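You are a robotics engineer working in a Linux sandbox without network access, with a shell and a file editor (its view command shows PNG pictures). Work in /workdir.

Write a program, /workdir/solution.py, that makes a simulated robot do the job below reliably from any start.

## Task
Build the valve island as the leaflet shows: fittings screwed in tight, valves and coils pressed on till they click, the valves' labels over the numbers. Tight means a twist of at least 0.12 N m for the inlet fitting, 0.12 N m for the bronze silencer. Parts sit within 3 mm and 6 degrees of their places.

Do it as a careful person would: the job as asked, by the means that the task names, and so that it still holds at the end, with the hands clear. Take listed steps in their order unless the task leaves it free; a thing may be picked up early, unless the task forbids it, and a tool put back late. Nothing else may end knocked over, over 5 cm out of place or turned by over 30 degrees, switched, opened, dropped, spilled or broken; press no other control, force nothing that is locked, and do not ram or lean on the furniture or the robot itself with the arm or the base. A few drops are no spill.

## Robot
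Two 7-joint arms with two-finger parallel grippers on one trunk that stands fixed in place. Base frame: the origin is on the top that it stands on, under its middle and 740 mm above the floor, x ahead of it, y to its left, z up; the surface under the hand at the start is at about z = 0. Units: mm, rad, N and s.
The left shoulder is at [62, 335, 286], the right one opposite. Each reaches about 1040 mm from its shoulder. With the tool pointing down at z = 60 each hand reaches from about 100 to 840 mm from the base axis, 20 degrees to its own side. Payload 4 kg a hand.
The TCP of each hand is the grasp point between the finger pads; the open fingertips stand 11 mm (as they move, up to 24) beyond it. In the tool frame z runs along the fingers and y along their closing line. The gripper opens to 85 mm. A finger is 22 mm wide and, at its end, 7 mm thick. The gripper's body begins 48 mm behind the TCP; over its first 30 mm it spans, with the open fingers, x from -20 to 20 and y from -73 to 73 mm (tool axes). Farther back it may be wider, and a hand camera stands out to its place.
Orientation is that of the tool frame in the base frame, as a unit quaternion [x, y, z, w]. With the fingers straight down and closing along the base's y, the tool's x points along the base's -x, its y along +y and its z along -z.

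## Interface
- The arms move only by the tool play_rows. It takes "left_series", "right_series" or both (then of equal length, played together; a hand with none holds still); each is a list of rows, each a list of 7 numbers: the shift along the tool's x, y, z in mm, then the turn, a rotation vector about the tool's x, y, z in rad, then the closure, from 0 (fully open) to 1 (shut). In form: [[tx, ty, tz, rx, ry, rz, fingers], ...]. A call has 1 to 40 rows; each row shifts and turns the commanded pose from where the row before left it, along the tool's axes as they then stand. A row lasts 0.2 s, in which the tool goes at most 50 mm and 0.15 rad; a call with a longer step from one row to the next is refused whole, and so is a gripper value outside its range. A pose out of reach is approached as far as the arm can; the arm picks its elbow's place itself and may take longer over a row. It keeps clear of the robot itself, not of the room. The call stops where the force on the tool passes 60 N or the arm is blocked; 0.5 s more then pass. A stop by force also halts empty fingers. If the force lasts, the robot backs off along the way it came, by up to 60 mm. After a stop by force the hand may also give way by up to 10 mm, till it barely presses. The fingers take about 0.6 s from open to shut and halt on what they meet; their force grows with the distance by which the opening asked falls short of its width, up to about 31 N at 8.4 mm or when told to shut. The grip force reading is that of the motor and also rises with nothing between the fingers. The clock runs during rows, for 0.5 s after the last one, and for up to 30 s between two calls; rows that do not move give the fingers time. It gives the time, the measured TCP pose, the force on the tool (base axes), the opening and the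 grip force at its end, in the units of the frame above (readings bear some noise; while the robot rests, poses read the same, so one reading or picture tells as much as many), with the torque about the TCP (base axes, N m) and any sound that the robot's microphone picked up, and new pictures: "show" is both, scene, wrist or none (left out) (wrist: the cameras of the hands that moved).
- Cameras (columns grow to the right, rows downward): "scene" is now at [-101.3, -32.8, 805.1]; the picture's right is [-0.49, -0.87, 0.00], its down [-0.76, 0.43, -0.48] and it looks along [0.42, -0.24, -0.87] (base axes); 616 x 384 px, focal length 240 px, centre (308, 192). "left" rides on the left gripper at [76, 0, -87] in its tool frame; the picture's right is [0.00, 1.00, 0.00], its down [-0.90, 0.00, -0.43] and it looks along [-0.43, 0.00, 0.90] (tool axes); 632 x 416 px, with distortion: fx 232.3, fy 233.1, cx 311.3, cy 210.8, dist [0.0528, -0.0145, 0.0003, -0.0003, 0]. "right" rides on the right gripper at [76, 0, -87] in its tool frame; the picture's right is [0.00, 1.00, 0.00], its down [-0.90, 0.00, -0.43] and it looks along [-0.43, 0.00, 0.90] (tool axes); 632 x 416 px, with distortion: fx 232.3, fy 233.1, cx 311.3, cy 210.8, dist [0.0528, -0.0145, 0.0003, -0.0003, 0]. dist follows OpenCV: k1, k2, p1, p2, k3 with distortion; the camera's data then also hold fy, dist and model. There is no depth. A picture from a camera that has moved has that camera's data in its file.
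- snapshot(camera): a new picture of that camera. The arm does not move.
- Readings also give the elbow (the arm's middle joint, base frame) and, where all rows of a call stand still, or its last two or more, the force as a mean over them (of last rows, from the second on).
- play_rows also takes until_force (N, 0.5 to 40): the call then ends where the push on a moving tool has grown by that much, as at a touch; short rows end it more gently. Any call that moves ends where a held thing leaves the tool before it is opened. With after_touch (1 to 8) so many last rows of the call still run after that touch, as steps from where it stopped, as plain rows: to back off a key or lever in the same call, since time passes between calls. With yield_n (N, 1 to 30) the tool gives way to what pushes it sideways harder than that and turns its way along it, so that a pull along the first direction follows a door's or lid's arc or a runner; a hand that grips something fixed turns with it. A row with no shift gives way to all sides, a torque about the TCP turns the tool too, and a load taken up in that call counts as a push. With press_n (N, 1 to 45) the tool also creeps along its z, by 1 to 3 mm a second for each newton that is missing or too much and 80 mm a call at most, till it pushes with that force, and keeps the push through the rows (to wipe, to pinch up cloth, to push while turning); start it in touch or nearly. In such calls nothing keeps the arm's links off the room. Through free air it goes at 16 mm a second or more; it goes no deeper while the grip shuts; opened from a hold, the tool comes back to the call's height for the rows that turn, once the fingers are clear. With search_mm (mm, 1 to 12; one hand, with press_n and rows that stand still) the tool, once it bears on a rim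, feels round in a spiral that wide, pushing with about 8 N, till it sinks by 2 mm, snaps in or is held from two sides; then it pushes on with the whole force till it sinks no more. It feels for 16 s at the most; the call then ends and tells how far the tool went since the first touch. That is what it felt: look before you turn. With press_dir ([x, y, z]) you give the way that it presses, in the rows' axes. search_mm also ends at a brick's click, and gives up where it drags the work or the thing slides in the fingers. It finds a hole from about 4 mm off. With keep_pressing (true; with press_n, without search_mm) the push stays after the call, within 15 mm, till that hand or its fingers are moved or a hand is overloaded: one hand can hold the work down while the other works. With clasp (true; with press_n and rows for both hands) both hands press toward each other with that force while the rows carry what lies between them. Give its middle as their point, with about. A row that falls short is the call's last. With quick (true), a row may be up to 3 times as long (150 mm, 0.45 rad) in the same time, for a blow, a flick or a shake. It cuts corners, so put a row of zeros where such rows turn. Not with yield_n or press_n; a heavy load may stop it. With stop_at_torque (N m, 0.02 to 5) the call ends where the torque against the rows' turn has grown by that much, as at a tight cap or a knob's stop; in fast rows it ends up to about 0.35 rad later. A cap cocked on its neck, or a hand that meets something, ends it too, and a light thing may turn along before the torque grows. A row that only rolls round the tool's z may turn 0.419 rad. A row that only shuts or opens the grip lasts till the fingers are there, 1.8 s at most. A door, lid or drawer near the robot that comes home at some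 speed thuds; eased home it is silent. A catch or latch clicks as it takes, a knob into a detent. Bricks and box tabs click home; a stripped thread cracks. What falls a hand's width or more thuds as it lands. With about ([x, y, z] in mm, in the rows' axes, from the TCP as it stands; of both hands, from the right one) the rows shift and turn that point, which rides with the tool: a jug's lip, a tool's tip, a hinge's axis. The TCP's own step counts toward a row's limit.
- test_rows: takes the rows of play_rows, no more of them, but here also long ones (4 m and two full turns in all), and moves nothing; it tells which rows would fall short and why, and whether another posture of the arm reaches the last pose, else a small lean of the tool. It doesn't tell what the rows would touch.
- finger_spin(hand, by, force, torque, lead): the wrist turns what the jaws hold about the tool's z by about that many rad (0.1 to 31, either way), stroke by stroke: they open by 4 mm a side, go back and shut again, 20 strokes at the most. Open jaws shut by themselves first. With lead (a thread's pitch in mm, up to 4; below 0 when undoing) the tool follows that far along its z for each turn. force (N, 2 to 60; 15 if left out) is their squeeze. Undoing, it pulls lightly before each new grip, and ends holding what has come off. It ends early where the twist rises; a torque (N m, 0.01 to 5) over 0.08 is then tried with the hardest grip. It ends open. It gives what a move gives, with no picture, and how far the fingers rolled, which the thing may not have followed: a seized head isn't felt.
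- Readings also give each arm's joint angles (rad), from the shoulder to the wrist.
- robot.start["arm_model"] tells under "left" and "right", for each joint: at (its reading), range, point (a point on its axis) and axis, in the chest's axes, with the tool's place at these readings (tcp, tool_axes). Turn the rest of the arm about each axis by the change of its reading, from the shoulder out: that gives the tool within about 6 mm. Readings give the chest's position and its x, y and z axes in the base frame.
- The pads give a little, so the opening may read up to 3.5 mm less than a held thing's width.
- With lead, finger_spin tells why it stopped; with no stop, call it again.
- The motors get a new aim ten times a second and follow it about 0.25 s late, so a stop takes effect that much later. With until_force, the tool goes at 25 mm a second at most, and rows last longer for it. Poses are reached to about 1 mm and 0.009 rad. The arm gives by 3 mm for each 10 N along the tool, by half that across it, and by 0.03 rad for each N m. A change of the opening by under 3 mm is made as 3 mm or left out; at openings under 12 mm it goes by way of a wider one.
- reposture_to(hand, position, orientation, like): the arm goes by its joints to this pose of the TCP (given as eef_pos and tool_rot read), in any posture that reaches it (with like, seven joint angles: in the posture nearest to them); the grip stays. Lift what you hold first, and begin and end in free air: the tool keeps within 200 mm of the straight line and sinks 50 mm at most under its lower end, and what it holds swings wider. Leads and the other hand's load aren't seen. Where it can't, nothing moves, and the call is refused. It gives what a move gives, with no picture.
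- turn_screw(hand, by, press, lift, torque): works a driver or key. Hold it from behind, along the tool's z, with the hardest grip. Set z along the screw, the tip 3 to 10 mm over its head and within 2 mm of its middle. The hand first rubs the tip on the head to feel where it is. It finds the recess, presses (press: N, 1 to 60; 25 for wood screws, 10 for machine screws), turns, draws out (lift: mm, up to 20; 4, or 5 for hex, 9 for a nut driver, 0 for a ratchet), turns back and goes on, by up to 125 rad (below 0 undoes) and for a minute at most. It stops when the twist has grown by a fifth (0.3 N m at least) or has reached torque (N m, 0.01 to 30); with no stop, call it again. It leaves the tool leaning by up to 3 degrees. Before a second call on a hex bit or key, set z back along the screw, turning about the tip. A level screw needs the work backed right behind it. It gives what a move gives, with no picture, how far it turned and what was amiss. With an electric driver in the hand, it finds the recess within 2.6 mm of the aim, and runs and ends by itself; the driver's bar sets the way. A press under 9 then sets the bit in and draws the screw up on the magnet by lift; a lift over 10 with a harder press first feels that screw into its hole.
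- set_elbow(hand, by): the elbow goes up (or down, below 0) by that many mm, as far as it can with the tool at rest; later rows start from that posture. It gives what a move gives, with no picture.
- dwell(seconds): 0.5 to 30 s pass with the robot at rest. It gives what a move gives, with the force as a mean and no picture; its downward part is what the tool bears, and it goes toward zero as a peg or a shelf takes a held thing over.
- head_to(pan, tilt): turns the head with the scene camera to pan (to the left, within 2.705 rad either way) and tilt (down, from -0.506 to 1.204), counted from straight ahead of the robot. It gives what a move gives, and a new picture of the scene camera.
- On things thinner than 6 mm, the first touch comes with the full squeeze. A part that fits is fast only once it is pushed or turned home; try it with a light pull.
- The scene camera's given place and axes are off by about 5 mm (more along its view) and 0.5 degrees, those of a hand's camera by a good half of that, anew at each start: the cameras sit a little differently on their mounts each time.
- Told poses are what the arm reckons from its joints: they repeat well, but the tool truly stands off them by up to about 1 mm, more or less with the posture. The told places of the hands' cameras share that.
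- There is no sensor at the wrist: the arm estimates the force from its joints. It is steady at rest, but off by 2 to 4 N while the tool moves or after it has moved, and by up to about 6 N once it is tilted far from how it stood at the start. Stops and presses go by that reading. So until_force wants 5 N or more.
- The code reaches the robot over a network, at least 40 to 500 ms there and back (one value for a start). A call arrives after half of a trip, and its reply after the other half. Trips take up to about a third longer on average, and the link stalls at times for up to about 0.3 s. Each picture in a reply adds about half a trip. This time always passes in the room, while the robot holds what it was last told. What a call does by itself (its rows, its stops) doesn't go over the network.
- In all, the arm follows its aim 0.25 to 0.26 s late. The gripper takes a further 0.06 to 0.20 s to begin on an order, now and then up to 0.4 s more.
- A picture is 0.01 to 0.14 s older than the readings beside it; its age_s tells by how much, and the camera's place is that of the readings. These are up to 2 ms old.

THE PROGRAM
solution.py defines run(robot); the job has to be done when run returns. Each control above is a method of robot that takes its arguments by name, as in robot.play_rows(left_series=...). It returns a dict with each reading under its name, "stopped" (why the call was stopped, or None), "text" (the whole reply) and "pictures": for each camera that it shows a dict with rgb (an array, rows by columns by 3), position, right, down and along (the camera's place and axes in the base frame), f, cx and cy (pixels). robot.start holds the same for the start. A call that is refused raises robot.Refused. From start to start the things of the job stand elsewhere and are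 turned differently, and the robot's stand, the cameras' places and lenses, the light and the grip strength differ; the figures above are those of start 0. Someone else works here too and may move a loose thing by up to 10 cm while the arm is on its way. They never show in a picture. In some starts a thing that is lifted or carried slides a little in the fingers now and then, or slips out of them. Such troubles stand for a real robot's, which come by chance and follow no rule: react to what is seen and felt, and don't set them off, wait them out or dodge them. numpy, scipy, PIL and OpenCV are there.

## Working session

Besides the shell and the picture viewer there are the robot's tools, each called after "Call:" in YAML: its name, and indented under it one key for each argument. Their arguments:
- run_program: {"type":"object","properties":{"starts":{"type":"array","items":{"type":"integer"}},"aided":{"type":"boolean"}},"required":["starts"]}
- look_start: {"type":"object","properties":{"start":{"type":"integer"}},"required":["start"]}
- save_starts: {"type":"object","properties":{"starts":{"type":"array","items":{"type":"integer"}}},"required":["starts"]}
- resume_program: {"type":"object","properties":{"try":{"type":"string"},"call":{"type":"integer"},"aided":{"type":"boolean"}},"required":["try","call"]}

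Start 0 reads:
time: 0.0
left_eef_pos: [459.9, -9.1, 358.7]
left_tool_rot: [0.0, 1.0, 0.0, 0.0]
left_contact_force: [0.0, 0.0, 0.0]
left_moment: [0.0, 0.0, 0.0]
left_width: 85.2
left_grip_force: 0.0
left_joint angles: [0.454, 0.572, -0.52, 0.977, 0.274, 1.651, 2.262]
left_elbow: [265.0, 237.1, 641.1]
right_eef_pos: [208.1, -782.1, 262.7]
right_tool_rot: [-0.001, 1.0, 0.0, -0.001]
right_contact_force: [0.0, 0.0, 0.0]
right_moment: [0.0, 0.0, 0.0]
right_width: 85.2
right_grip_force: 0.0
right_joint angles: [-1.023, 0.44, 0.356, 1.457, -0.154, 1.272, -1.747]
right_elbow: [148.9, -488.1, 665.9]
chest position: [0.1, -0.1, 285.7]
chest axes: [[1.0, 0.0, 0.0], [0.0, 1.0, 0.0], [0.0, 0.0, 1.0]]
head pan, tilt: [-0.51, 1.065]
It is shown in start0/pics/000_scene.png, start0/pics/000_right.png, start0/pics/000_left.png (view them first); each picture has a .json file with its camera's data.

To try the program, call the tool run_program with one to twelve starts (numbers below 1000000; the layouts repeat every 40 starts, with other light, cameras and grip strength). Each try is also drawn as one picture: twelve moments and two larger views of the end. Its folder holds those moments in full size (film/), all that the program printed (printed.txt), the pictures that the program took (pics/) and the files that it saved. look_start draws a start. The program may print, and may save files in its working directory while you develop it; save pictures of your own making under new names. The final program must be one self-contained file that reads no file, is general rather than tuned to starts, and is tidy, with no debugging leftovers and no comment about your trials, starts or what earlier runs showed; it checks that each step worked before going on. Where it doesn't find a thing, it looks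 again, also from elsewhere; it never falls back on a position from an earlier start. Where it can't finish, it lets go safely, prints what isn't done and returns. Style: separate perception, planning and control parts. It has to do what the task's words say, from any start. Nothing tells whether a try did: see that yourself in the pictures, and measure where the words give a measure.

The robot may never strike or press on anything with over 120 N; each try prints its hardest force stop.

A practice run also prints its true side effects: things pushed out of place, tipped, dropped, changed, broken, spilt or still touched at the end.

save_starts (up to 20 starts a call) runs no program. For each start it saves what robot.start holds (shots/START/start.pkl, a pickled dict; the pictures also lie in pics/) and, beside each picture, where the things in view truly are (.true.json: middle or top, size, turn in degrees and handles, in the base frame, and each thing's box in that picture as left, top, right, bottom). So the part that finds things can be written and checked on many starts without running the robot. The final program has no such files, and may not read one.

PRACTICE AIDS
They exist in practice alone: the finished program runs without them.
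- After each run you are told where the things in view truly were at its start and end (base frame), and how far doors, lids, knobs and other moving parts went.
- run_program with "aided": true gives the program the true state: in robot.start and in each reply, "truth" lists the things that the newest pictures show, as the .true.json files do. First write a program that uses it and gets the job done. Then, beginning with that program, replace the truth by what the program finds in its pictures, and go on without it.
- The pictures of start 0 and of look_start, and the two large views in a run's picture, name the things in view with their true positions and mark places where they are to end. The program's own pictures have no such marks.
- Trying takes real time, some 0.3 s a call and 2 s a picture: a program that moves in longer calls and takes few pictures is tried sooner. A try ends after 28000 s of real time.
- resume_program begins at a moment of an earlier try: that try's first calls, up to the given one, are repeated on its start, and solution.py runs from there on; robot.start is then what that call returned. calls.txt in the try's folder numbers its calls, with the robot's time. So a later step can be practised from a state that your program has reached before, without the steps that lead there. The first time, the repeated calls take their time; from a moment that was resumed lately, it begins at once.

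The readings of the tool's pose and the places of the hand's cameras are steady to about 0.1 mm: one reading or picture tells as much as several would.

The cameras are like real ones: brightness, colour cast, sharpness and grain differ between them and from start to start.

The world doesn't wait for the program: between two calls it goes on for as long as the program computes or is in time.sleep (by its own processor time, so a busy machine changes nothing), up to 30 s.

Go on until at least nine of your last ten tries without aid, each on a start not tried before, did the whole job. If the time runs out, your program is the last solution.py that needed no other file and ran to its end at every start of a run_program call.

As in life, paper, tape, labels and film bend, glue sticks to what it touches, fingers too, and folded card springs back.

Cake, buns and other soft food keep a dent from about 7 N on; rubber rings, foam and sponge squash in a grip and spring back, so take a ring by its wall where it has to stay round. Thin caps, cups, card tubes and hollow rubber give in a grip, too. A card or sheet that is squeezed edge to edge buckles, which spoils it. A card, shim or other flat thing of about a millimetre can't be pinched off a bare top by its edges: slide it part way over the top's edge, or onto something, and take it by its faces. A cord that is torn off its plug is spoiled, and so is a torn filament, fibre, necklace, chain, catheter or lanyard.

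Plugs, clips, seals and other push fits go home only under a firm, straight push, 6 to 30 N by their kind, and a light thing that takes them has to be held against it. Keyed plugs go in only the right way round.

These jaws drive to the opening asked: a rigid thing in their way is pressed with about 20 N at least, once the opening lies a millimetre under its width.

```bash
cd /workdir; ls -laR . | head -50; cat start0/pics/*.json; nproc; free -g; python3 -c "import numpy, scipy, cv2, PIL; print(numpy.__version__, scipy.__version__, cv2.__version__, PIL.__version__)"; python3 --version; pip list 2>/dev/null
```

```text
.:
total 16
drwxr-xr-x  4 agent agent 4096 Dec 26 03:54 .
drwxr-xr-x 22 root  root  4096 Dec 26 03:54 ..
drwxr-xr-x  2 agent agent 4096 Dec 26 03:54 pics
drwxr-xr-x  3 agent agent 4096 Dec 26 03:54 start0

./pics:
total 8
drwxr-xr-x 2 agent agent 4096 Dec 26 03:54 .
drwxr-xr-x 4 agent agent 4096 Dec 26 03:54 ..

./start0:
total 12
drwxr-xr-x 3 agent agent 4096 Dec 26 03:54 .
drwxr-xr-x 4 agent agent 4096 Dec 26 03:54 ..
drwxr-xr-x 2 agent agent 4096 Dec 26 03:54 pics

./start0/pics:
total 1104
drwxr-xr-x 2 agent agent   4096 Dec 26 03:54 .
drwxr-xr-x 3 agent agent   4096 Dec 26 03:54 ..
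-rw-r--r-- 1 agent agent    271 Jan  1  1970 000_left.json
-rw-r--r-- 1 agent agent 341458 Jan  1  1970 000_left.png
-rw-r--r-- 1 agent agent    272 Jan  1  1970 000_right.json
-rw-r--r-- 1 agent agent 354194 Jan  1  1970 000_right.png
-rw-r--r-- 1 agent agent    197 Jan  1  1970 000_scene.json
-rw-r--r-- 1 agent agent 407864 Jan  1  1970 000_scene.png
{"position": [382.9, -8.6, 446.0], "right": [-0.0026, 1.0, -0.0005], "down": [0.9016, 0.0026, 0.4326], "along": [0.4326, 0.0007, -0.9016], "f": 232.3, "cx": 311.3, "cy": 210.8, "fy": 233.1, "dist": [0.0528, -0.0145, 0.0003, -0.0003, 0], "model": "radial", "age_s": 0.027}{"position": [131.9, -782.5, 349.2], "right": [-0.0032, 1.0, -0.0005], "down": [0.9024, 0.0031, 0.4307], "along": [0.4307, 0.001, -0.9024], "f": 232.3, "cx": 311.3, "cy": 210.8, "fy": 233.1, "dist": [0.0528, -0.0145, 0.0003, -0.0003, 0], "model": "radial", "age_s": 0.046}{"position": [-101.3, -32.8, 805.1], "right": [-0.4872, -0.8733, 0.0], "down": [-0.7638, 0.4261, -0.4847], "along": [0.4233, -0.2362, -0.8747], "f": 240.3, "cx": 308.0, "cy": 192.0, "age_s": 0.049}2
               total        used        free      shared  buff/cache   available
Mem:               3           0           3           0           0           3
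Swap:              0           0           0
2.3.5 1.16.1 4.12.0 12.3.0
Python 3.13.15
```

View /workdir/start0/pics/000_scene.png

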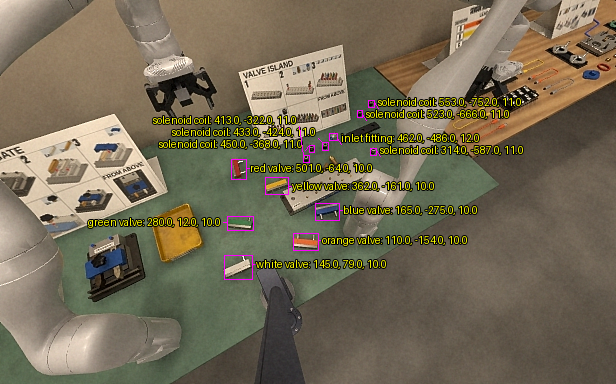

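View /workdir/start0/pics/000_right.png

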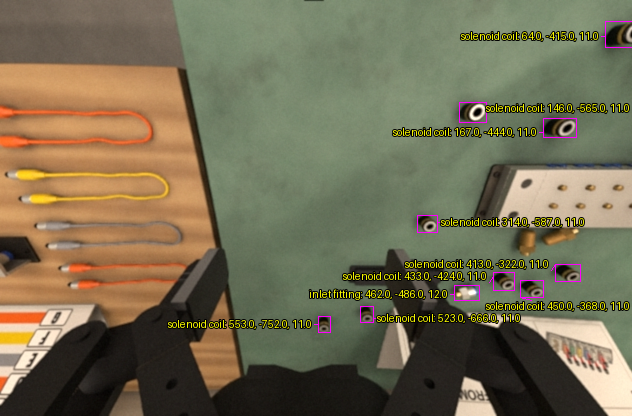

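View /workdir/start0/pics/000_left.png

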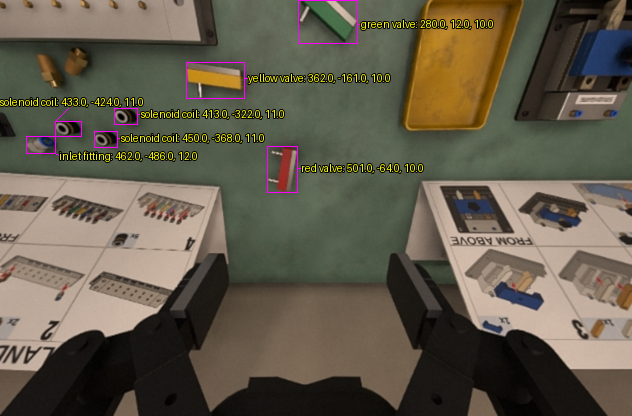

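Call:
save_starts:
  starts: [0,1,2,3,4,5,6,7,8,9,10,11,12,13,14,15,16,17,18,19]

```text
shots/0: start.pkl, pics/000_scene.true.json, pics/000_right.true.json, pics/000_left.true.json
shots/1: start.pkl, pics/000_scene.true.json, pics/000_right.true.json, pics/000_left.true.json
shots/2: start.pkl, pics/000_scene.true.json, pics/000_right.true.json, pics/000_left.true.json
shots/3: start.pkl, pics/000_scene.true.json, pics/000_right.true.json, pics/000_left.true.json
shots/4: start.pkl, pics/000_scene.true.json, pics/000_right.true.json, pics/000_left.true.json
shots/5: start.pkl, pics/000_scene.true.json, pics/000_right.true.json, pics/000_left.true.json
shots/6: start.pkl, pics/000_scene.true.json, pics/000_right.true.json, pics/000_left.true.json
shots/7: start.pkl, pics/000_scene.true.json, pics/000_right.true.json, pics/000_left.true.json
shots/8: start.pkl, pics/000_scene.true.json, pics/000_right.true.json, pics/000_left.true.json
shots/9: start.pkl, pics/000_scene.true.json, pics/000_right.true.json, pics/000_left.true.json
shots/10: start.pkl, pics/000_scene.true.json, pics/000_right.true.json, pics/000_left.true.json
shots/11: start.pkl, pics/000_scene.true.json, pics/000_right.true.json, pics/000_left.true.json
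shots/12: start.pkl, pics/000_scene.true.json, pics/000_right.true.json, pics/000_left.true.json
shots/13: start.pkl, pics/000_scene.true.json, pics/000_right.true.json, pics/000_left.true.json
shots/14: start.pkl, pics/000_scene.true.json, pics/000_right.true.json, pics/000_left.true.json
shots/15: start.pkl, pics/000_scene.true.json, pics/000_right.true.json, pics/000_left.true.json
shots/16: start.pkl, pics/000_scene.true.json, pics/000_right.true.json, pics/000_left.true.json
shots/17: start.pkl, pics/000_scene.true.json, pics/000_right.true.json, pics/000_left.true.json
shots/18: start.pkl, pics/000_scene.true.json, pics/000_right.true.json, pics/000_left.true.json
shots/19: start.pkl, pics/000_scene.true.json, pics/000_right.true.json, pics/000_left.true.json
```

Call:
look_start:
  start: 1

```text
time: 0.0
left_eef_pos: [476.6, 261.7, 351.2]
left_tool_rot: [-0.001, 1.0, 0.0, 0.001]
left_contact_force: [0.0, 0.0, 0.0]
left_moment: [0.0, 0.0, 0.0]
left_width: 85.1
left_grip_force: 0.2
left_joint angles: [-0.565, 0.492, -1.199, 1.382, 0.456, 1.566, 2.55]
left_elbow: [218.0, 442.1, 658.9]
right_eef_pos: [451.5, -85.8, 281.3]
right_tool_rot: [0.0, 1.0, 0.001, 0.0]
right_contact_force: [0.0, 0.0, 0.0]
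right_moment: [0.0, 0.0, 0.0]
right_width: 85.1
right_grip_force: 0.1
right_joint angles: [0.236, 0.433, -0.485, 1.445, 0.202, 1.314, 2.407]
right_elbow: [229.9, -294.9, 669.1]
chest position: [-0.1, 0.1, 285.7]
chest axes: [[1.0, 0.0004, 0.0], [-0.0004, 1.0, 0.0], [0.0, 0.0, 1.0]]
head pan, tilt: [-0.159, 1.201]
pictures: runs/002_start1/pics/000_scene.png, runs/002_start1/pics/000_right.png, runs/002_start1/pics/000_left.png
```

Call:
save_starts:
  starts: [20,21,22,23,24,25,26,27,28,29,30,31,32,33,34,35,36,37,38,39]

```text
shots/20: start.pkl, pics/000_scene.true.json, pics/000_right.true.json, pics/000_left.true.json
shots/21: start.pkl, pics/000_scene.true.json, pics/000_right.true.json, pics/000_left.true.json
shots/22: start.pkl, pics/000_scene.true.json, pics/000_right.true.json, pics/000_left.true.json
shots/23: start.pkl, pics/000_scene.true.json, pics/000_right.true.json, pics/000_left.true.json
shots/24: start.pkl, pics/000_scene.true.json, pics/000_right.true.json, pics/000_left.true.json
shots/25: start.pkl, pics/000_scene.true.json, pics/000_right.true.json, pics/000_left.true.json
shots/26: start.pkl, pics/000_scene.true.json, pics/000_right.true.json, pics/000_left.true.json
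shots/27: start.pkl, pics/000_scene.true.json, pics/000_right.true.json, pics/000_left.true.json
shots/28: start.pkl, pics/000_scene.true.json, pics/000_right.true.json, pics/000_left.true.json
shots/29: start.pkl, pics/000_scene.true.json, pics/000_right.true.json, pics/000_left.true.json
shots/30: start.pkl, pics/000_scene.true.json, pics/000_right.true.json, pics/000_left.true.json
shots/31: start.pkl, pics/000_scene.true.json, pics/000_right.true.json, pics/000_left.true.json
shots/32: start.pkl, pics/000_scene.true.json, pics/000_right.true.json, pics/000_left.true.json
shots/33: start.pkl, pics/000_scene.true.json, pics/000_right.true.json, pics/000_left.true.json
shots/34: start.pkl, pics/000_scene.true.json, pics/000_right.true.json, pics/000_left.true.json
shots/35: start.pkl, pics/000_scene.true.json, pics/000_right.true.json, pics/000_left.true.json
shots/36: start.pkl, pics/000_scene.true.json, pics/000_right.true.json, pics/000_left.true.json
shots/37: start.pkl, pics/000_scene.true.json, pics/000_right.true.json, pics/000_left.true.json
shots/38: start.pkl, pics/000_scene.true.json, pics/000_right.true.json, pics/000_left.true.json
shots/39: start.pkl, pics/000_scene.true.json, pics/000_right.true.json, pics/000_left.true.json
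```

```bash
cd /workdir; ls -R shots/0 runs; for f in shots/0/pics/*.true.json; do echo $f; cat $f; echo; done; python3 -c "
import pickle
d=pickle.load(open('shots/0/start.pkl','rb'))
for k,v in d.items():
    if k=='pictures':
        for c,p in v.items(): print(c,{a:(b if a!='rgb' else b.shape) for a,b in p.items()})
    else: print(k,v)
"
```

```text
runs:
002_start1

runs/002_start1:
pics

runs/002_start1/pics:
000_left.json
000_left.png
000_right.json
000_right.png
000_scene.json
000_scene.png

shots/0:
pics
start.pkl

shots/0/pics:
000_left.json
000_left.png
000_left.true.json
000_right.json
000_right.png
000_right.true.json
000_scene.json
000_scene.png
000_scene.true.json
shots/0/pics/000_left.true.json
{"time_s": 0.0, "things": [{"name": "red valve", "centre": [501.0, -64.0, 10.0], "size": [20.0, 82.0, 47.0], "yaw": -147.0, "tilt": 90, "foot_top_z": [0.0, 20.0], "box": [267, 146, 297, 192]}, {"name": "white valve", "centre": [145.0, 79.0, 10.0], "size": [20.0, 82.0, 47.0], "yaw": -86.0, "tilt": 90, "foot_top_z": [0.0, 20.0]}, {"name": "blue valve", "centre": [165.0, -275.0, 10.0], "size": [20.0, 82.0, 47.0], "yaw": 119.0, "tilt": 90, "foot_top_z": [0.0, 20.0]}, {"name": "yellow valve", "centre": [362.0, -161.0, 10.0], "size": [20.0, 82.0, 47.0], "yaw": -89.0, "tilt": 90, "foot_top_z": [0.0, 20.0], "box": [186, 62, 244, 98]}, {"name": "green valve", "centre": [280.0, 12.0, 10.0], "size": [20.0, 82.0, 47.0], "yaw": -117.0, "tilt": 90, "foot_top_z": [0.0, 20.0], "box": [298, 0, 357, 43]}, {"name": "orange valve", "centre": [110.0, -154.0, 10.0], "size": [20.0, 82.0, 47.0], "yaw": -80.0, "tilt": 90, "foot_top_z": [0.0, 20.0]}, {"name": "solenoid coil", "centre": [64.0, -415.0, 11.0], "size": [22.0, 21.0, 22.0], "yaw": -166.0, "tilt": 0, "foot_top_z": [0.0, 22.0]},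 {"name": "solenoid coil", "centre": [450.0, -368.0, 11.0], "size": [22.0, 21.0, 22.0], "yaw": -94.0, "tilt": 0, "foot_top_z": [0.0, 22.0], "box": [94, 131, 117, 147]}, {"name": "solenoid coil", "centre": [146.0, -565.0, 11.0], "size": [22.0, 21.0, 22.0], "yaw": -175.0, "tilt": 0, "foot_top_z": [0.0, 22.0]}, {"name": "solenoid coil", "centre": [314.0, -587.0, 11.0], "size": [22.0, 21.0, 22.0], "yaw": 12.0, "tilt": 0, "foot_top_z": [0.0, 22.0]}, {"name": "solenoid coil", "centre": [553.0, -752.0, 11.0], "size": [22.0, 21.0, 22.0], "yaw": -2.0, "tilt": 0, "foot_top_z": [0.0, 22.0]}, {"name": "solenoid coil", "centre": [433.0, -424.0, 11.0], "size": [22.0, 21.0, 22.0], "yaw": -157.0, "tilt": 0, "foot_top_z": [0.0, 22.0], "box": [55, 121, 81, 136]}, {"name": "solenoid coil", "centre": [523.0, -666.0, 11.0], "size": [22.0, 21.0, 22.0], "yaw": 146.0, "tilt": 0, "foot_top_z": [0.0, 22.0]}, {"name": "solenoid coil", "centre": [413.0, -322.0, 11.0], "size": [22.0, 21.0, 22.0], "yaw": 65.0, "tilt": 0, "foot_top_z": [0.0, 22.0], "box": [114, 108, 137, 124]}, {"name": "solenoid coil", "centre": [167.0, -444.0, 11.0], "size": [22.0, 21.0, 22.0], "yaw": 163.0, "tilt": 0, "foot_top_z": [0.0, 22.0]}, {"name": "inlet fitting", "centre": [462.0, -486.0, 12.0], "size": [23.0, 23.0, 36.0], "yaw": 109.0, "tilt": 90, "foot_top_z": [0.0, 23.0], "box": [26, 136, 55, 153]}]}
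shots/0/pics/000_right.true.json
{"time_s": 0.0, "things": [{"name": "red valve", "centre": [501.0, -64.0, 10.0], "size": [20.0, 82.0, 47.0], "yaw": -147.0, "tilt": 90, "foot_top_z": [0.0, 20.0]}, {"name": "white valve", "centre": [145.0, 79.0, 10.0], "size": [20.0, 82.0, 47.0], "yaw": -86.0, "tilt": 90, "foot_top_z": [0.0, 20.0]}, {"name": "blue valve", "centre": [165.0, -275.0, 10.0], "size": [20.0, 82.0, 47.0], "yaw": 119.0, "tilt": 90, "foot_top_z": [0.0, 20.0]}, {"name": "yellow valve", "centre": [362.0, -161.0, 10.0], "size": [20.0, 82.0, 47.0], "yaw": -89.0, "tilt": 90, "foot_top_z": [0.0, 20.0]}, {"name": "green valve", "centre": [280.0, 12.0, 10.0], "size": [20.0, 82.0, 47.0], "yaw": -117.0, "tilt": 90, "foot_top_z": [0.0, 20.0]}, {"name": "orange valve", "centre": [110.0, -154.0, 10.0], "size": [20.0, 82.0, 47.0], "yaw": -80.0, "tilt": 90, "foot_top_z": [0.0, 20.0]}, {"name": "solenoid coil", "centre": [64.0, -415.0, 11.0], "size": [22.0, 21.0, 22.0], "yaw": -166.0, "tilt": 0, "foot_top_z": [0.0, 22.0], "box": [605, 21, 635, 47]}, {"name": "solenoid coil", "centre": [450.0, -368.0, 11.0], "size": [22.0, 21.0, 22.0], "yaw": -94.0, "tilt": 0, "foot_top_z": [0.0, 22.0], "box": [520, 280, 543, 297]}, {"name": "solenoid coil", "centre": [146.0, -565.0, 11.0], "size": [22.0, 21.0, 22.0], "yaw": -175.0, "tilt": 0, "foot_top_z": [0.0, 22.0], "box": [459, 102, 486, 122]}, {"name": "solenoid coil", "centre": [314.0, -587.0, 11.0], "size": [22.0, 21.0, 22.0], "yaw": 12.0, "tilt": 0, "foot_top_z": [0.0, 22.0], "box": [417, 215, 437, 232]}, {"name": "solenoid coil", "centre": [553.0, -752.0, 11.0], "size": [22.0, 21.0, 22.0], "yaw": -2.0, "tilt": 0, "foot_top_z": [0.0, 22.0], "box": [318, 316, 330, 332]}, {"name": "solenoid coil", "centre": [433.0, -424.0, 11.0], "size": [22.0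, 21.0, 22.0], "yaw": -157.0, "tilt": 0, "foot_top_z": [0.0, 22.0], "box": [493, 272, 514, 290]}, {"name": "solenoid coil", "centre": [523.0, -666.0, 11.0], "size": [22.0, 21.0, 22.0], "yaw": 146.0, "tilt": 0, "foot_top_z": [0.0, 22.0], "box": [360, 306, 373, 322]}, {"name": "solenoid coil", "centre": [413.0, -322.0, 11.0], "size": [22.0, 21.0, 22.0], "yaw": 65.0, "tilt": 0, "foot_top_z": [0.0, 22.0], "box": [555, 264, 580, 281]}, {"name": "solenoid coil", "centre": [167.0, -444.0, 11.0], "size": [22.0, 21.0, 22.0], "yaw": 163.0, "tilt": 0, "foot_top_z": [0.0, 22.0], "box": [543, 118, 576, 137]}, {"name": "inlet fitting", "centre": [462.0, -486.0, 12.0], "size": [23.0, 23.0, 36.0], "yaw": 109.0, "tilt": 90, "foot_top_z": [0.0, 23.0], "box": [454, 285, 479, 300]}]}
shots/0/pics/000_scene.true.json
{"time_s": 0.0, "things": [{"name": "red valve", "centre": [501.0, -64.0, 10.0], "size": [20.0, 82.0, 47.0], "yaw": -147.0, "tilt": 90, "foot_top_z": [0.0, 20.0], "box": [231, 159, 246, 179]}, {"name": "white valve", "centre": [145.0, 79.0, 10.0], "size": [20.0, 82.0, 47.0], "yaw": -86.0, "tilt": 90, "foot_top_z": [0.0, 20.0], "box": [224, 255, 252, 279]}, {"name": "blue valve", "centre": [165.0, -275.0, 10.0], "size": [20.0, 82.0, 47.0], "yaw": 119.0, "tilt": 90, "foot_top_z": [0.0, 20.0], "box": [315, 203, 339, 220]}, {"name": "yellow valve", "centre": [362.0, -161.0, 10.0], "size": [20.0, 82.0, 47.0], "yaw": -89.0, "tilt": 90, "foot_top_z": [0.0, 20.0], "box": [265, 177, 288, 194]}, {"name": "green valve", "centre": [280.0, 12.0, 10.0], "size": [20.0, 82.0, 47.0], "yaw": -117.0, "tilt": 90, "foot_top_z": [0.0, 20.0], "box": [227, 216, 253, 230]}, {"name": "orange valve", "centre": [110.0, -154.0, 10.0], "size": [20.0, 82.0, 47.0], "yaw": -80.0, "tilt": 90, "foot_top_z": [0.0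, 20.0], "box": [293, 233, 318, 250]}, {"name": "solenoid coil", "centre": [64.0, -415.0, 11.0], "size": [22.0, 21.0, 22.0], "yaw": -166.0, "tilt": 0, "foot_top_z": [0.0, 22.0]}, {"name": "solenoid coil", "centre": [450.0, -368.0, 11.0], "size": [22.0, 21.0, 22.0], "yaw": -94.0, "tilt": 0, "foot_top_z": [0.0, 22.0], "box": [309, 145, 314, 152]}, {"name": "solenoid coil", "centre": [146.0, -565.0, 11.0], "size": [22.0, 21.0, 22.0], "yaw": -175.0, "tilt": 0, "foot_top_z": [0.0, 22.0]}, {"name": "solenoid coil", "centre": [314.0, -587.0, 11.0], "size": [22.0, 21.0, 22.0], "yaw": 12.0, "tilt": 0, "foot_top_z": [0.0, 22.0], "box": [370, 148, 376, 155]}, {"name": "solenoid coil", "centre": [553.0, -752.0, 11.0], "size": [22.0, 21.0, 22.0], "yaw": -2.0, "tilt": 0, "foot_top_z": [0.0, 22.0], "box": [368, 100, 374, 107]}, {"name": "solenoid coil", "centre": [433.0, -424.0, 11.0], "size": [22.0, 21.0, 22.0], "yaw": -157.0, "tilt": 0, "foot_top_z": [0.0, 22.0], "box": [322, 142, 328, 150]}, {"name": "solenoid coil", "centre": [523.0, -666.0, 11.0], "size": [22.0, 21.0, 22.0], "yaw": 146.0, "tilt": 0, "foot_top_z": [0.0, 22.0], "box": [357, 110, 362, 117]}, {"name": "solenoid coil", "centre": [413.0, -322.0, 11.0], "size": [22.0, 21.0, 22.0], "yaw": 65.0, "tilt": 0, "foot_top_z": [0.0, 22.0], "box": [303, 155, 309, 162]}, {"name": "solenoid coil", "centre": [167.0, -444.0, 11.0], "size": [22.0, 21.0, 22.0], "yaw": 163.0, "tilt": 0, "foot_top_z": [0.0, 22.0]}, {"name": "inlet fitting", "centre": [462.0, -486.0, 12.0], "size": [23.0, 23.0, 36.0], "yaw": 109.0, "tilt": 90, "foot_top_z": [0.0, 23.0], "box": [329, 133, 337, 140]}]}
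stopped None
text time: 0.0
left_eef_pos: [459.9, -9.1, 358.7]
left_tool_rot: [0.0, 1.0, 0.0, 0.0]
left_contact_force: [0.0, 0.0, 0.0]
left_moment: [0.0, 0.0, 0.0]
left_width: 85.2
left_grip_force: 0.0
left_joint angles: [0.454, 0.572, -0.52, 0.977, 0.274, 1.651, 2.262]
left_elbow: [265.0, 237.1, 641.1]
right_eef_pos: [208.1, -782.1, 262.7]
right_tool_rot: [-0.001, 1.0, 0.0, -0.001]
right_contact_force: [0.0, 0.0, 0.0]
right_moment: [0.0, 0.0, 0.0]
right_width: 85.2
right_grip_force: 0.0
right_joint angles: [-1.023, 0.44, 0.356, 1.457, -0.154, 1.272, -1.747]
right_elbow: [148.9, -488.1, 665.9]
chest position: [0.1, -0.1, 285.7]
chest axes: [[1.0, 0.0, 0.0], [0.0, 1.0, 0.0], [0.0, 0.0, 1.0]]
head pan, tilt: [-0.51, 1.065]
time 0.0
left_eef_pos [459.9, -9.1, 358.7]
left_tool_rot [0.0, 1.0, 0.0, 0.0]
left_contact_force [0.0, 0.0, 0.0]
left_moment [0.0, 0.0, 0.0]
left_width 85.2
left_grip_force 0.0
left_joint angles [0.454, 0.572, -0.52, 0.977, 0.274, 1.651, 2.262]
left_elbow [265.0, 237.1, 641.1]
right_eef_pos [208.1, -782.1, 262.7]
right_tool_rot [-0.001, 1.0, 0.0, -0.001]
right_contact_force [0.0, 0.0, 0.0]
right_moment [0.0, 0.0, 0.0]
right_width 85.2
right_grip_force 0.0
right_joint angles [-1.023, 0.44, 0.356, 1.457, -0.154, 1.272, -1.747]
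right_elbow [148.9, -488.1, 665.9]
chest position [0.1, -0.1, 285.7]
chest axes [[1.0, 0.0, 0.0], [0.0, 1.0, 0.0], [0.0, 0.0, 1.0]]
head pan, tilt [-0.51, 1.065]
scene {'position': array([-101.3,  -32.8,  805.1]), 'right': array([-0.4872, -0.8733,  0.    ]), 'down': array([-0.7638,  0.4261, -0.4847]), 'along': array([ 0.4233, -0.2362, -0.8747]), 'f': 240.3, 'cx': 308.0, 'cy': 192.0, 'age_s': 0.049, 'rgb': (384, 616, 3)}
right {'position': array([ 131.9, -782.5,  349.2]), 'right': array([-3.2e-03,  1.0e+00, -5.0e-04]), 'down': array([0.9024, 0.0031, 0.4307]), 'along': array([ 0.4307,  0.001 , -0.9024]), 'f': 232.3, 'cx': 311.3, 'cy': 210.8, 'fy': 233.1, 'dist': array([ 0.0528, -0.0145,  0.0003, -0.0003,  0.    ]), 'model': 'radial', 'age_s': 0.046, 'rgb': (416, 632, 3)}
left {'position': array([382.9,  -8.6, 446. ]), 'right': array([-2.6e-03,  1.0e+00, -5.0e-04]), 'down': array([0.9016, 0.0026, 0.4326]), 'along': array([ 4.326e-01,  7.000e-04, -9.016e-01]), 'f': 232.3, 'cx': 311.3, 'cy': 210.8, 'fy': 233.1, 'dist': array([ 0.0528, -0.0145,  0.0003, -0.0003,  0.    ]), 'model': 'radial', 'age_s': 0.027, 'rgb': (416, 632, 3)}
arm_model {'left': {'at': [0.45466, 0.57282, -0.51941, 0.97651, 0.27314, 1.65091, 2.26107], 'range': [[-3.05433, 3.05433], [-2.19911, 2.19911], [-3.05433, 3.05433], [0.03491, 2.53073], [-3.05433, 3.05433], [-2.04204, 2.04204], [-3.05433, 3.05433]], 'point': [[60.0, 330.0, -128.3], [62.4, 334.8, 0.0], [167.6, 290.5, 176.8], [265.2, 236.6, 355.4], [392.8, 72.7, 373.9], [459.9, -8.8, 382.5], [459.8, -9.0, 215.0]], 'axis': [[0.0, 0.0, -1.0], [0.4391, 0.8984, 0.0], [0.4869, -0.238, 0.8404], [0.756, 0.5967, -0.269], [0.6351, -0.7682, 0.0808], [0.7707, 0.6372, 0.0], [0.0004, -0.0006, -1.0]], 'slides': [False, False, False, False, False, False, False], 'tcp':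 [459.9, -9.1, 73.0], 'tool_axes': [[-1.0, -0.0005, -0.0004], [-0.0005, 1.0, -0.0006], [0.0004, -0.0006, -1.0]]}, 'right': {'at': [-1.02294, 0.4393, 0.3564, 1.45822, -0.15429, 1.27147, -1.74707], 'range': [[-3.05433, 3.05433], [-2.19911, 2.19911], [-3.05433, 3.05433], [0.03491, 2.53073], [-3.05433, 3.05433], [-2.04204, 2.04204], [-3.05433, 3.05433]], 'point': [[60.0, -330.0, -128.3], [55.4, -332.8, 0.0], [96.6, -412.5, 190.4], [149.3, -487.5, 379.9], [190.5, -682.2, 317.6], [208.5, -781.8, 286.4], [208.4, -781.9, 118.9]], 'axis': [[0.0, 0.0, 1.0], [0.8536, 0.5209, 0.0], [-0.2216, 0.3631, -0.905], [0.9645, 0.2187, -0.1484], [-0.168, 0.9408, 0.2944], [0.9843, 0.1763, -0.0016], [0.0015, 0.0007, 1.0]], 'slides': [False, False, False, False, False, False, False], 'tcp': [208.2, -782.0, -23.1], 'tool_axes': [[-1.0, -0.001, 0.0015], [-0.001, 1.0, -0.0007], [-0.0015, -0.0007, -1.0]]}}
```

View /workdir/runs/002_start1/pics/000_scene.png

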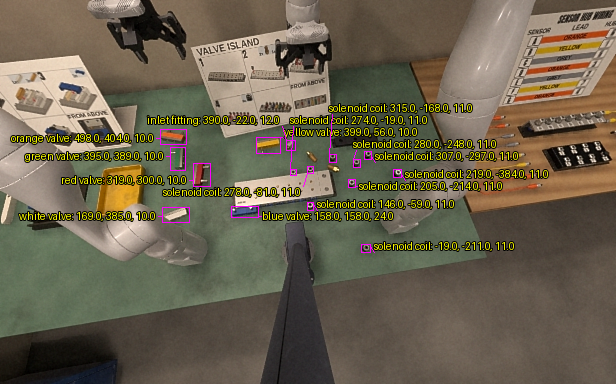

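View /workdir/runs/002_start1/pics/000_right.png

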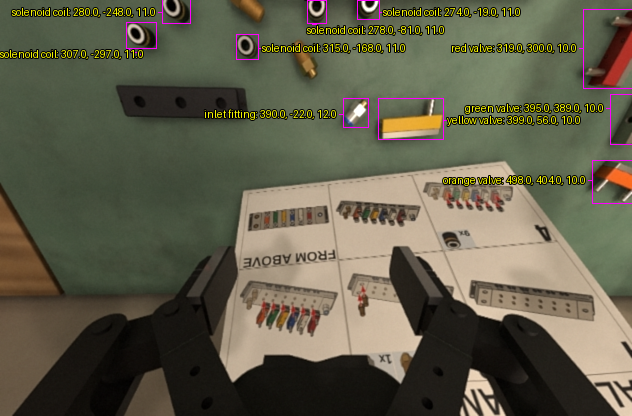

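```bash
cd /workdir; mkdir -p tmp; cat > tmp/truth.py <<'E'
import json,glob,pickle
from collections import Counter
for s in range(40):
    th={}
    for c in ['scene','left','right']:
        d=json.load(open(f'shots/{s}/pics/000_{c}.true.json'))
        for t in d['things']:
            th[(t['name'],tuple(t.get('centre',t.get('top',[0]))))]=t
    st=pickle.load(open(f'shots/{s}/start.pkl','rb'))
    print('==',s,st['left_eef_pos'],st['right_eef_pos'],st['head pan, tilt'],st['chest position'], Counter(t['name'] for t in th.values())['solenoid coil'])
    for t in th.values():
        if t['name']!='solenoid coil' or t['tilt']!=0: print('   ',t['name'],t.get('centre'),t['size'],t['yaw'],t['tilt'],t['foot_top_z'], [k for k in t if k not in('name','centre','size','yaw','tilt','foot_top_z','box')])
E
python3 tmp/truth.py | head -170
```

```text
== 0 [459.9, -9.1, 358.7] [208.1, -782.1, 262.7] [-0.51, 1.065] [0.1, -0.1, 285.7] 9
    red valve [501.0, -64.0, 10.0] [20.0, 82.0, 47.0] -147.0 90 [0.0, 20.0] []
    white valve [145.0, 79.0, 10.0] [20.0, 82.0, 47.0] -86.0 90 [0.0, 20.0] []
    blue valve [165.0, -275.0, 10.0] [20.0, 82.0, 47.0] 119.0 90 [0.0, 20.0] []
    yellow valve [362.0, -161.0, 10.0] [20.0, 82.0, 47.0] -89.0 90 [0.0, 20.0] []
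    green valve [280.0, 12.0, 10.0] [20.0, 82.0, 47.0] -117.0 90 [0.0, 20.0] []
    orange valve [110.0, -154.0, 10.0] [20.0, 82.0, 47.0] -80.0 90 [0.0, 20.0] []
    inlet fitting [462.0, -486.0, 12.0] [23.0, 23.0, 36.0] 109.0 90 [0.0, 23.0] []
== 1 [476.6, 261.7, 351.2] [451.5, -85.8, 281.3] [-0.159, 1.201] [-0.1, 0.1, 285.7] 9
    red valve [319.0, 300.0, 10.0] [20.0, 82.0, 47.0] -143.0 90 [0.0, 20.0] []
    white valve [169.0, 385.0, 10.0] [20.0, 82.0, 47.0] 111.0 90 [0.0, 20.0] []
    blue valve [158.0, 158.0, 24.0] [20.0, 82.0, 47.0] 0.0 0 [0.0, 47.0] []
    yellow valve [399.0, 56.0, 10.0] [20.0, 82.0, 47.0] 102.0 90 [0.0, 20.0] []
    green valve [395.0, 389.0, 10.0] [20.0, 82.0, 47.0] 7.0 90 [0.0, 20.0] []
    orange valve [498.0, 404.0, 10.0] [20.0, 82.0, 47.0] -64.0 90 [0.0, 20.0] []
    inlet fitting [390.0, -22.0, 12.0] [23.0, 23.0, 36.0] -41.0 90 [0.0, 23.0] []
== 2 [366.3, 83.8, 346.7] [404.1, -363.2, 286.9] [-0.066, 1.122] [0.1, 0.1, 285.8] 9
    red valve [362.0, 125.0, 10.0] [20.0, 82.0, 47.0] 76.0 90 [0.0, 20.0] []
    white valve [259.0, 302.0, 10.0] [20.0, 82.0, 47.0] 31.0 90 [0.0, 20.0] []
    blue valve [116.0, 163.0, 10.0] [20.0, 82.0, 47.0] -143.0 90 [0.0, 20.0] []
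    yellow valve [437.0, -82.0, 10.0] [20.0, 82.0, 47.0] 128.0 90 [0.0, 20.0] []
    green valve [113.0, 20.0, 10.0] [20.0, 82.0, 47.0] -115.0 90 [0.0, 20.0] []
    orange valve [444.0, 343.0, 10.0] [20.0, 82.0, 47.0] 109.0 90 [0.0, 20.0] []
    inlet fitting [214.0, -317.0, 12.0] [23.0, 23.0, 36.0] -62.0 90 [0.0, 23.0] []
== 3 [488.6, 414.6, 273.3] [535.4, -92.9, 273.9] [-0.019, 1.087] [0.0, -0.1, 285.9] 9
    red valve [170.0, 275.0, 10.0] [20.0, 82.0, 47.0] -142.0 90 [0.0, 20.0] []
    white valve [444.0, 177.0, 10.0] [20.0, 82.0, 47.0] -142.0 90 [0.0, 20.0] []
    blue valve [355.0, 438.0, 10.0] [20.0, 82.0, 47.0] 133.0 90 [0.0, 20.0] []
    yellow valve [260.0, 289.0, 10.0] [20.0, 82.0, 47.0] 109.0 90 [0.0, 20.0] []
    green valve [448.0, 311.0, 10.0] [20.0, 82.0, 47.0] -140.0 90 [0.0, 20.0] []
    orange valve [229.0, 396.0, 10.0] [20.0, 82.0, 47.0] 103.0 90 [0.0, 20.0] []
    inlet fitting [192.0, -159.0, 12.0] [23.0, 23.0, 36.0] 143.0 90 [0.0, 23.0] []
== 4 [428.9, 541.1, 273.9] [375.3, 29.5, 258.8] [0.318, 1.089] [0.0, 0.1, 285.8] 9
    red valve [273.0, 244.0, 24.0] [20.0, 82.0, 47.0] -178.0 0 [0.0, 47.0] []
    white valve [84.0, 217.0, 10.0] [20.0, 82.0, 47.0] -107.0 90 [0.0, 20.0] []
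    blue valve [364.0, 223.0, 10.0] [20.0, 82.0, 47.0] 138.0 90 [0.0, 20.0] []
    yellow valve [221.0, 394.0, 10.0] [20.0, 82.0, 47.0] -147.0 90 [0.0, 20.0] []
    green valve [266.0, 547.0, 10.0] [20.0, 82.0, 47.0] -15.0 90 [0.0, 20.0] []
    orange valve [497.0, 434.0, 10.0] [20.0, 82.0, 47.0] -127.0 90 [0.0, 20.0] []
    inlet fitting [-33.0, 89.0, 12.0] [23.0, 23.0, 36.0] -9.0 90 [0.0, 23.0] []
== 5 [435.6, 147.3, 304.5] [438.3, -138.7, 337.1] [0.026, 1.119] [0.0, -0.2, 285.7] 9
    red valve [375.0, 294.0, 10.0] [20.0, 82.0, 47.0] -76.0 90 [0.0, 20.0] []
    white valve [107.0, 104.0, 10.0] [20.0, 82.0, 47.0] -131.0 90 [0.0, 20.0] []
    blue valve [214.0, 478.0, 10.0] [20.0, 82.0, 47.0] 38.0 90 [0.0, 20.0] []
    yellow valve [445.0, 52.0, 10.0] [20.0, 82.0, 47.0] -132.0 90 [0.0, 20.0] []
    green valve [215.0, 319.0, 10.0] [20.0, 82.0, 47.0] -99.0 90 [0.0, 20.0] []
    orange valve [496.0, 352.0, 10.0] [20.0, 82.0, 47.0] -39.0 90 [0.0, 20.0] []
    inlet fitting [247.0, -202.0, 12.0] [23.0, 23.0, 36.0] -106.0 90 [0.0, 23.0] []
== 6 [414.4, 197.5, 287.1] [436.8, -145.2, 311.0] [0.096, 1.136] [-0.1, -0.0, 285.6] 9
    red valve [199.0, 444.0, 10.0] [20.0, 82.0, 47.0] -7.0 90 [0.0, 20.0] []
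    white valve [355.0, 475.0, 10.0] [20.0, 82.0, 47.0] 88.0 90 [0.0, 20.0] []
    blue valve [359.0, 161.0, 10.0] [20.0, 82.0, 47.0] 156.0 90 [0.0, 20.0] []
    yellow valve [426.0, 312.0, 10.0] [20.0, 82.0, 47.0] -164.0 90 [0.0, 20.0] []
    green valve [79.0, 146.0, 10.0] [20.0, 82.0, 47.0] 100.0 90 [0.0, 20.0] []
    orange valve [246.0, 311.0, 10.0] [20.0, 82.0, 47.0] 50.0 90 [0.0, 20.0] []
    inlet fitting [73.0, -180.0, 12.0] [23.0, 23.0, 36.0] 6.0 90 [0.0, 23.0] []
== 7 [374.9, -34.4, 251.9] [67.9, -805.1, 302.1] [-0.819, 1.072] [-0.0, 0.1, 285.7] 9
    red valve [346.0, -373.0, 10.0] [20.0, 82.0, 47.0] -54.0 90 [0.0, 20.0] []
    white valve [273.0, -111.0, 10.0] [20.0, 82.0, 47.0] -96.0 90 [0.0, 20.0] []
    blue valve [422.0, -258.0, 10.0] [20.0, 82.0, 47.0] 2.0 90 [0.0, 20.0] []
    yellow valve [207.0, 47.0, 10.0] [20.0, 82.0, 47.0] -30.0 90 [0.0, 20.0] []
    green valve [95.0, -241.0, 10.0] [20.0, 82.0, 47.0] -173.0 90 [0.0, 20.0] []
    orange valve [73.0, -98.0, 10.0] [20.0, 82.0, 47.0] 55.0 90 [0.0, 20.0] []
    inlet fitting [224.0, -787.0, 12.0] [23.0, 23.0, 36.0] -6.0 90 [0.0, 23.0] []
== 8 [406.7, 214.0, 289.7] [421.7, -183.5, 346.8] [0.29, 1.192] [0.1, 0.1, 285.9] 9
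    red valve [438.0, 106.0, 10.0] [20.0, 82.0, 47.0] 161.0 90 [0.0, 20.0] []
    white valve [297.0, 468.0, 10.0] [20.0, 82.0, 47.0] 93.0 90 [0.0, 20.0] []
    blue valve [162.0, 251.0, 10.0] [20.0, 82.0, 47.0] -117.0 90 [0.0, 20.0] []
    yellow valve [441.0, 236.0, 10.0] [20.0, 82.0, 47.0] 56.0 90 [0.0, 20.0] []
    green valve [292.0, 293.0, 10.0] [20.0, 82.0, 47.0] 7.0 90 [0.0, 20.0] []
    orange valve [505.0, 365.0, 10.0] [20.0, 82.0, 47.0] 150.0 90 [0.0, 20.0] []
    inlet fitting [376.0, -286.0, 12.0] [23.0, 23.0, 36.0] 151.0 90 [-5.0, 28.0] []
== 9 [451.9, -83.6, 355.5] [452.3, -590.6, 311.9] [-0.12, 0.995] [-0.1, -0.0, 285.9] 7
    red valve [323.0, 115.0, 10.0] [20.0, 82.0, 47.0] -56.0 90 [0.0, 20.0] []
    white valve [128.0, -80.0, 10.0] [20.0, 82.0, 47.0] -49.0 90 [0.0, 20.0] []
    blue valve [526.0, 154.0, 10.0] [20.0, 82.0, 47.0] 94.0 90 [0.0, 20.0] []
    yellow valve [418.0, 91.0, 10.0] [20.0, 82.0, 47.0] -96.0 90 [0.0, 20.0] []
    green valve [267.0, 270.0, 10.0] [20.0, 82.0, 47.0] 49.0 90 [0.0, 20.0] []
    orange valve [117.0, 100.0, 10.0] [20.0, 82.0, 47.0] 113.0 90 [0.0, 20.0] []
    inlet fitting [409.0, -78.0, 12.0] [23.0, 23.0, 36.0] 11.0 90 [0.0, 23.0] []
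    bronze silencer [539.0, -461.0, 11.0] [23.0, 23.0, 44.0] -56.0 97 [-3.0, 25.0] []
    bronze silencer [348.0, -463.0, 11.0] [23.0, 23.0, 44.0] -69.0 97 [-3.0, 25.0] []
== 10 [444.8, 115.1, 290.0] [467.5, -277.4, 269.1] [-0.077, 1.129] [0.0, 0.0, 285.8] 8
    red valve [400.0, 96.0, 10.0] [20.0, 82.0, 47.0] -81.0 90 [0.0, 20.0] []
    white valve [169.0, 352.0, 10.0] [20.0, 82.0, 47.0] 128.0 90 [0.0, 20.0] []
    blue valve [287.0, 268.0, 10.0] [20.0, 82.0, 47.0] -85.0 90 [0.0, 20.0] []
    yellow valve [120.0, 117.0, 10.0] [20.0, 82.0, 47.0] -149.0 90 [0.0, 20.0] []
    green valve [434.0, 327.0, 10.0] [20.0, 82.0, 47.0] 144.0 90 [0.0, 20.0] []
    orange valve [533.0, 324.0, 10.0] [20.0, 82.0, 47.0] 137.0 90 [0.0, 20.0] []
    inlet fitting [67.0, -114.0, 12.0] [23.0, 23.0, 36.0] 14.0 90 [0.0, 23.0] []
    bronze silencer [369.0, -79.0, 11.0] [23.0, 23.0, 44.0] -11.0 97 [-3.0, 25.0] []
== 11 [429.6, 165.9, 343.1] [427.6, -168.5, 325.4] [0.314, 1.201] [-0.1, 0.1, 285.8] 9
    red valve [374.0, 130.0, 10.0] [20.0, 82.0, 47.0] 101.0 90 [0.0, 20.0] []
    blue valve [340.0, 376.0, 10.0] [20.0, 82.0, 47.0] -76.0 90 [0.0, 20.0] []
    yellow valve [99.0, 137.0, 10.0] [20.0, 82.0, 47.0] -135.0 90 [0.0, 20.0] []
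    green valve [450.0, 246.0, 10.0] [20.0, 82.0, 47.0] 89.0 90 [0.0, 20.0] []
    orange valve [468.0, 436.0, 10.0] [20.0, 82.0, 47.0] -23.0 90 [0.0, 20.0] []
    inlet fitting [487.0, -331.0, 12.0] [23.0, 23.0, 36.0] 107.0 90 [0.0, 23.0] []
    bronze silencer [524.0, -167.0, 11.0] [23.0, 23.0, 44.0] -38.0 97 [-3.0, 25.0] []
== 12 [456.8, 50.6, 267.8] [370.1, -273.4, 319.2] [-0.387, 1.201] [-0.0, -0.2, 285.8] 9
    red valve [168.0, 213.0, 10.0] [20.0, 82.0, 47.0] -112.0 90 [0.0, 20.0] []
    white valve [379.0, 85.0, 10.0] [20.0, 82.0, 47.0] -11.0 90 [0.0, 20.0] []
    blue valve [126.0, 41.0, 10.0] [20.0, 82.0, 47.0] 2.0 90 [0.0, 20.0] []
    yellow valve [431.0, -77.0, 10.0] [20.0, 82.0, 47.0] -99.0 90 [0.0, 20.0] []
    green valve [219.0, 71.0, 10.0] [20.0, 82.0, 47.0] -160.0 90 [0.0, 20.0] []
    orange valve [391.0, 189.0, 10.0] [20.0, 82.0, 47.0] -160.0 90 [0.0, 20.0] []
    inlet fitting [280.0, -374.0, 12.0] [23.0, 23.0, 36.0] -58.0 90 [0.0, 23.0] []
== 13 [437.7, 140.1, 289.4] [446.6, -310.5, 305.8] [0.059, 1.196] [0.1, -0.1, 285.7] 9
    red valve [363.0, 184.0, 10.0] [20.0, 82.0, 47.0] -178.0 90 [0.0, 20.0] []
    white valve [431.0, 83.0, 10.0] [20.0, 82.0, 47.0] -178.0 90 [0.0, 20.0] []
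    blue valve [398.0, 286.0, 10.0] [20.0, 82.0, 47.0] -101.0 90 [0.0, 20.0] []
    yellow valve [346.0, -10.0, 10.0] [20.0, 82.0, 47.0] -25.0 90 [0.0, 20.0] []
    green valve [102.0, 134.0, 10.0] [20.0, 82.0, 47.0] 180.0 90 [0.0, 20.0] []
    orange valve [190.0, 282.0, 10.0] [20.0, 82.0, 47.0] -1.0 90 [0.0, 20.0] []
    inlet fitting [364.0, -144.0, 12.0] [23.0, 23.0, 36.0] 152.0 90 [0.0, 23.0] []
== 14 [449.1, 99.2, 270.9] [504.6, -392.6, 290.3] [-0.066, 1.148] [-0.0, 0.1, 285.6] 9
    red valve [243.0, 315.0, 10.0] [20.0, 82.0, 47.0] 69.0 90 [0.0, 20.0] []
    white valve [60.0, 154.0, 10.0] [20.0, 82.0, 47.0] 135.0 90 [0.0, 20.0] []
    blue valve [464.0, 400.0, 10.0] [20.0, 82.0, 47.0] -173.0 90 [0.0, 20.0] []
    yellow valve [369.0, 58.0, 10.0] [20.0, 82.0, 47.0] 147.0 90 [0.0, 20.0] []
    green valve [384.0, 245.0, 10.0] [20.0, 82.0, 47.0] 85.0 90 [0.0, 20.0] []
    orange valve [351.0, 357.0, 10.0] [20.0, 82.0, 47.0] 42.0 90 [0.0, 20.0] []
    inlet fitting [183.0, -264.0, 12.0] [23.0, 23.0, 36.0] 150.0 90 [0.0, 23.0] []
== 15 [410.5, 206.7, 306.7] [499.8, -214.2, 262.7] [0.126, 1.063] [0.1, -0.1, 285.8] 9
    red valve [86.0, 64.0, 10.0] [20.0, 82.0, 47.0] -40.0 90 [0.0, 20.0] []
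    white valve [248.0, 385.0, 10.0] [20.0, 82.0, 47.0] 145.0 90 [0.0, 20.0] []
    yellow valve [403.0, 356.0, 10.0] [20.0, 82.0, 47.0] -87.0 90 [0.0, 20.0] []
    green valve [428.0, 175.0, 10.0] [20.0, 82.0, 47.0] -30.0 90 [0.0, 20.0] []
    orange valve [74.0, 217.0, 10.0] [20.0, 82.0, 47.0] -134.0 90 [0.0, 20.0] []
    inlet fitting [347.0, 78.0, 12.0] [23.0, 23.0, 36.0] 101.0 90 [0.0, 23.0] []
    bronze silencer [106.0, -208.0, 11.0] [23.0, 23.0, 44.0] 179.0 97 [-3.0, 25.0] []
== 16 [539.6, -63.4, 323.4] [448.7, -604.1, 279.7] [-0.384, 1.103] [0.1, -0.2, 285.7] 9
    red valve [410.0, -32.0, 10.0] [20.0, 82.0, 47.0] 94.0 90 [0.0, 20.0] []
    white valve [412.0, 158.0, 10.0] [20.0, 82.0, 47.0] 166.0 90 [0.0, 20.0] []
    blue valve [299.0, 294.0, 10.0] [20.0, 82.0, 47.0] 99.0 90 [0.0, 20.0] []
    yellow valve [262.0, 111.0, 10.0] [20.0, 82.0, 47.0] -23.0 90 [0.0, 20.0] []
    green valve [147.0, 193.0, 10.0] [20.0, 82.0, 47.0] 73.0 90 [0.0, 20.0] []
    orange valve [435.0, 262.0, 10.0] [20.0, 82.0, 47.0] 98.0 90 [0.0, 20.0] []
    inlet fitting [454.0, -271.0, 12.0] [23.0, 23.0, 36.0] 115.0 90 [0.0, 23.0] []
== 17 [430.9, 160.6, 284.9] [433.1, -154.3, 333.3] [0.098, 1.103] [-0.1, 0.2, 285.8] 9
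    red valve [392.0, 246.0, 10.0] [20.0, 82.0, 47.0] 70.0 90 [0.0, 20.0] []
    white valve [126.0, 219.0, 10.0] [20.0, 82.0, 47.0] -68.0 90 [0.0, 20.0] []
    blue valve [373.0, 90.0, 10.0] [20.0, 82.0, 47.0] -24.0 90 [0.0, 20.0] []
    yellow valve [353.0, 486.0, 10.0] [20.0, 82.0, 47.0] 4.0 90 [0.0, 20.0] []
    green valve [304.0, 378.0, 10.0] [20.0, 82.0, 47.0] 166.0 90 [0.0, 20.0] []
    orange valve [401.0, 376.0, 10.0] [20.0, 82.0, 47.0] -51.0 90 [0.0, 20.0] []
    inlet fitting [162.0, -35.0, 12.0] [23.0, 23.0, 36.0] -68.0 90 [0.0, 23.0] []
== 18 [479.6, 256.8, 285.0] [438.3, -138.8, 275.3] [0.34, 1.058] [0.0, -0.0, 285.8] 9
    red valve [82.0, 217.0, 10.0] [20.0, 82.0, 47.0] -37.0 90 [0.0, 20.0] []
    white valve [215.0, 482.0, 10.0] [20.0, 82.0, 47.0] 11.0 90 [0.0, 20.0] []
    blue valve [372.0, 65.0, 10.0] [20.0, 82.0, 47.0] -66.0 90 [0.0, 20.0] []
    yellow valve [181.0, 302.0, 10.0] [20.0, 82.0, 47.0] -136.0 90 [0.0, 20.0] []
    green valve [441.0, 248.0, 10.0] [20.0, 82.0, 47.0] -114.0 90 [0.0, 20.0] []
    orange valve [412.0, 364.0, 10.0] [20.0, 82.0, 47.0] 116.0 90 [0.0, 20.0] []
    inlet fitting [378.0, -21.0, 12.0] [23.0, 23.0, 36.0] 56.0 90 [0.0, 23.0] []
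== 19 [428.3, 458.0, 339.1] [376.0, -2.7, 319.1] [0.302, 1.14] [-0.1, -0.2, 285.7] 9
    red valve [420.0, 262.0, 10.0] [20.0, 82.0, 47.0] -81.0 90 [0.0, 20.0] []
    white valve [290.0, 554.0, 10.0] [20.0, 82.0, 47.0] -95.0 90 [0.0, 20.0] []
    blue valve [148.0, 399.0, 10.0] [20.0, 82.0, 47.0] 135.0 90 [0.0, 20.0] []
    yellow valve [160.0, 156.0, 10.0] [20.0, 82.0, 47.0] -89.0 90 [0.0, 20.0] []
    green valve [66.0, 173.0, 10.0] [20.0, 82.0, 47.0] 159.0 90 [0.0, 20.0] []
    inlet fitting [280.0, -309.0, 12.0] [23.0, 23.0, 36.0] -134.0 90 [0.0, 23.0] []
    bronze silencer [259.0, -98.0, 11.0] [23.0, 23.0, 44.0] -152.0 97 [-3.0, 25.0] []
== 20 [459.3, 290.6, 328.5] [439.0, -137.1, 329.0] [0.169, 1.152] [-0.1, -0.1, 285.8] 8
    red valve [411.0, 206.0, 10.0] [20.0, 82.0, 47.0] 173.0 90 [0.0, 20.0] []
    blue valve [385.0, 325.0, 10.0] [20.0, 82.0, 47.0] 159.0 90 [0.0, 20.0] []
    yellow valve [267.0, 444.0, 10.0] [20.0, 82.0, 47.0] -89.0 90 [0.0, 20.0] []
    green valve [92.0, 186.0, 10.0] [20.0, 82.0, 47.0] -119.0 90 [0.0, 20.0] []
    orange valve [395.0, 565.0, 10.0] [20.0, 82.0, 47.0] 126.0 90 [0.0, 20.0] []
    inlet fitting [135.0, -217.0, 12.0] [23.0, 23.0, 36.0] -79.0 90 [0.0, 23.0] []Traceback (most recent call last):
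  File "/workdir/tmp/truth.py", line 12, in <module>
    if t['name']!='solenoid coil' or t['tilt']!=0: print('   ',t['name'],t.get('centre'),t['size'],t['yaw'],t['tilt'],t['foot_top_z'], [k for k in t if k not in('name','centre','size','yaw','tilt','foot_top_z','box')])
                                                   ~~~~~^^^^^^^^^^^^^^^^^^^^^^^^^^^^^^^^^^^^^^^^^^^^^^^^^^^^^^^^^^^^^^^^^^^^^^^^^^^^^^^^^^^^^^^^^^^^^^^^^^^^^^^^^^^^^^^^^^^^^^^^^^^^^^^^^^^^^^^^^^^^^^^^^^^^^^^^^^^^^^^^^^
BrokenPipeError: [Errno 32] Broken pipe
```

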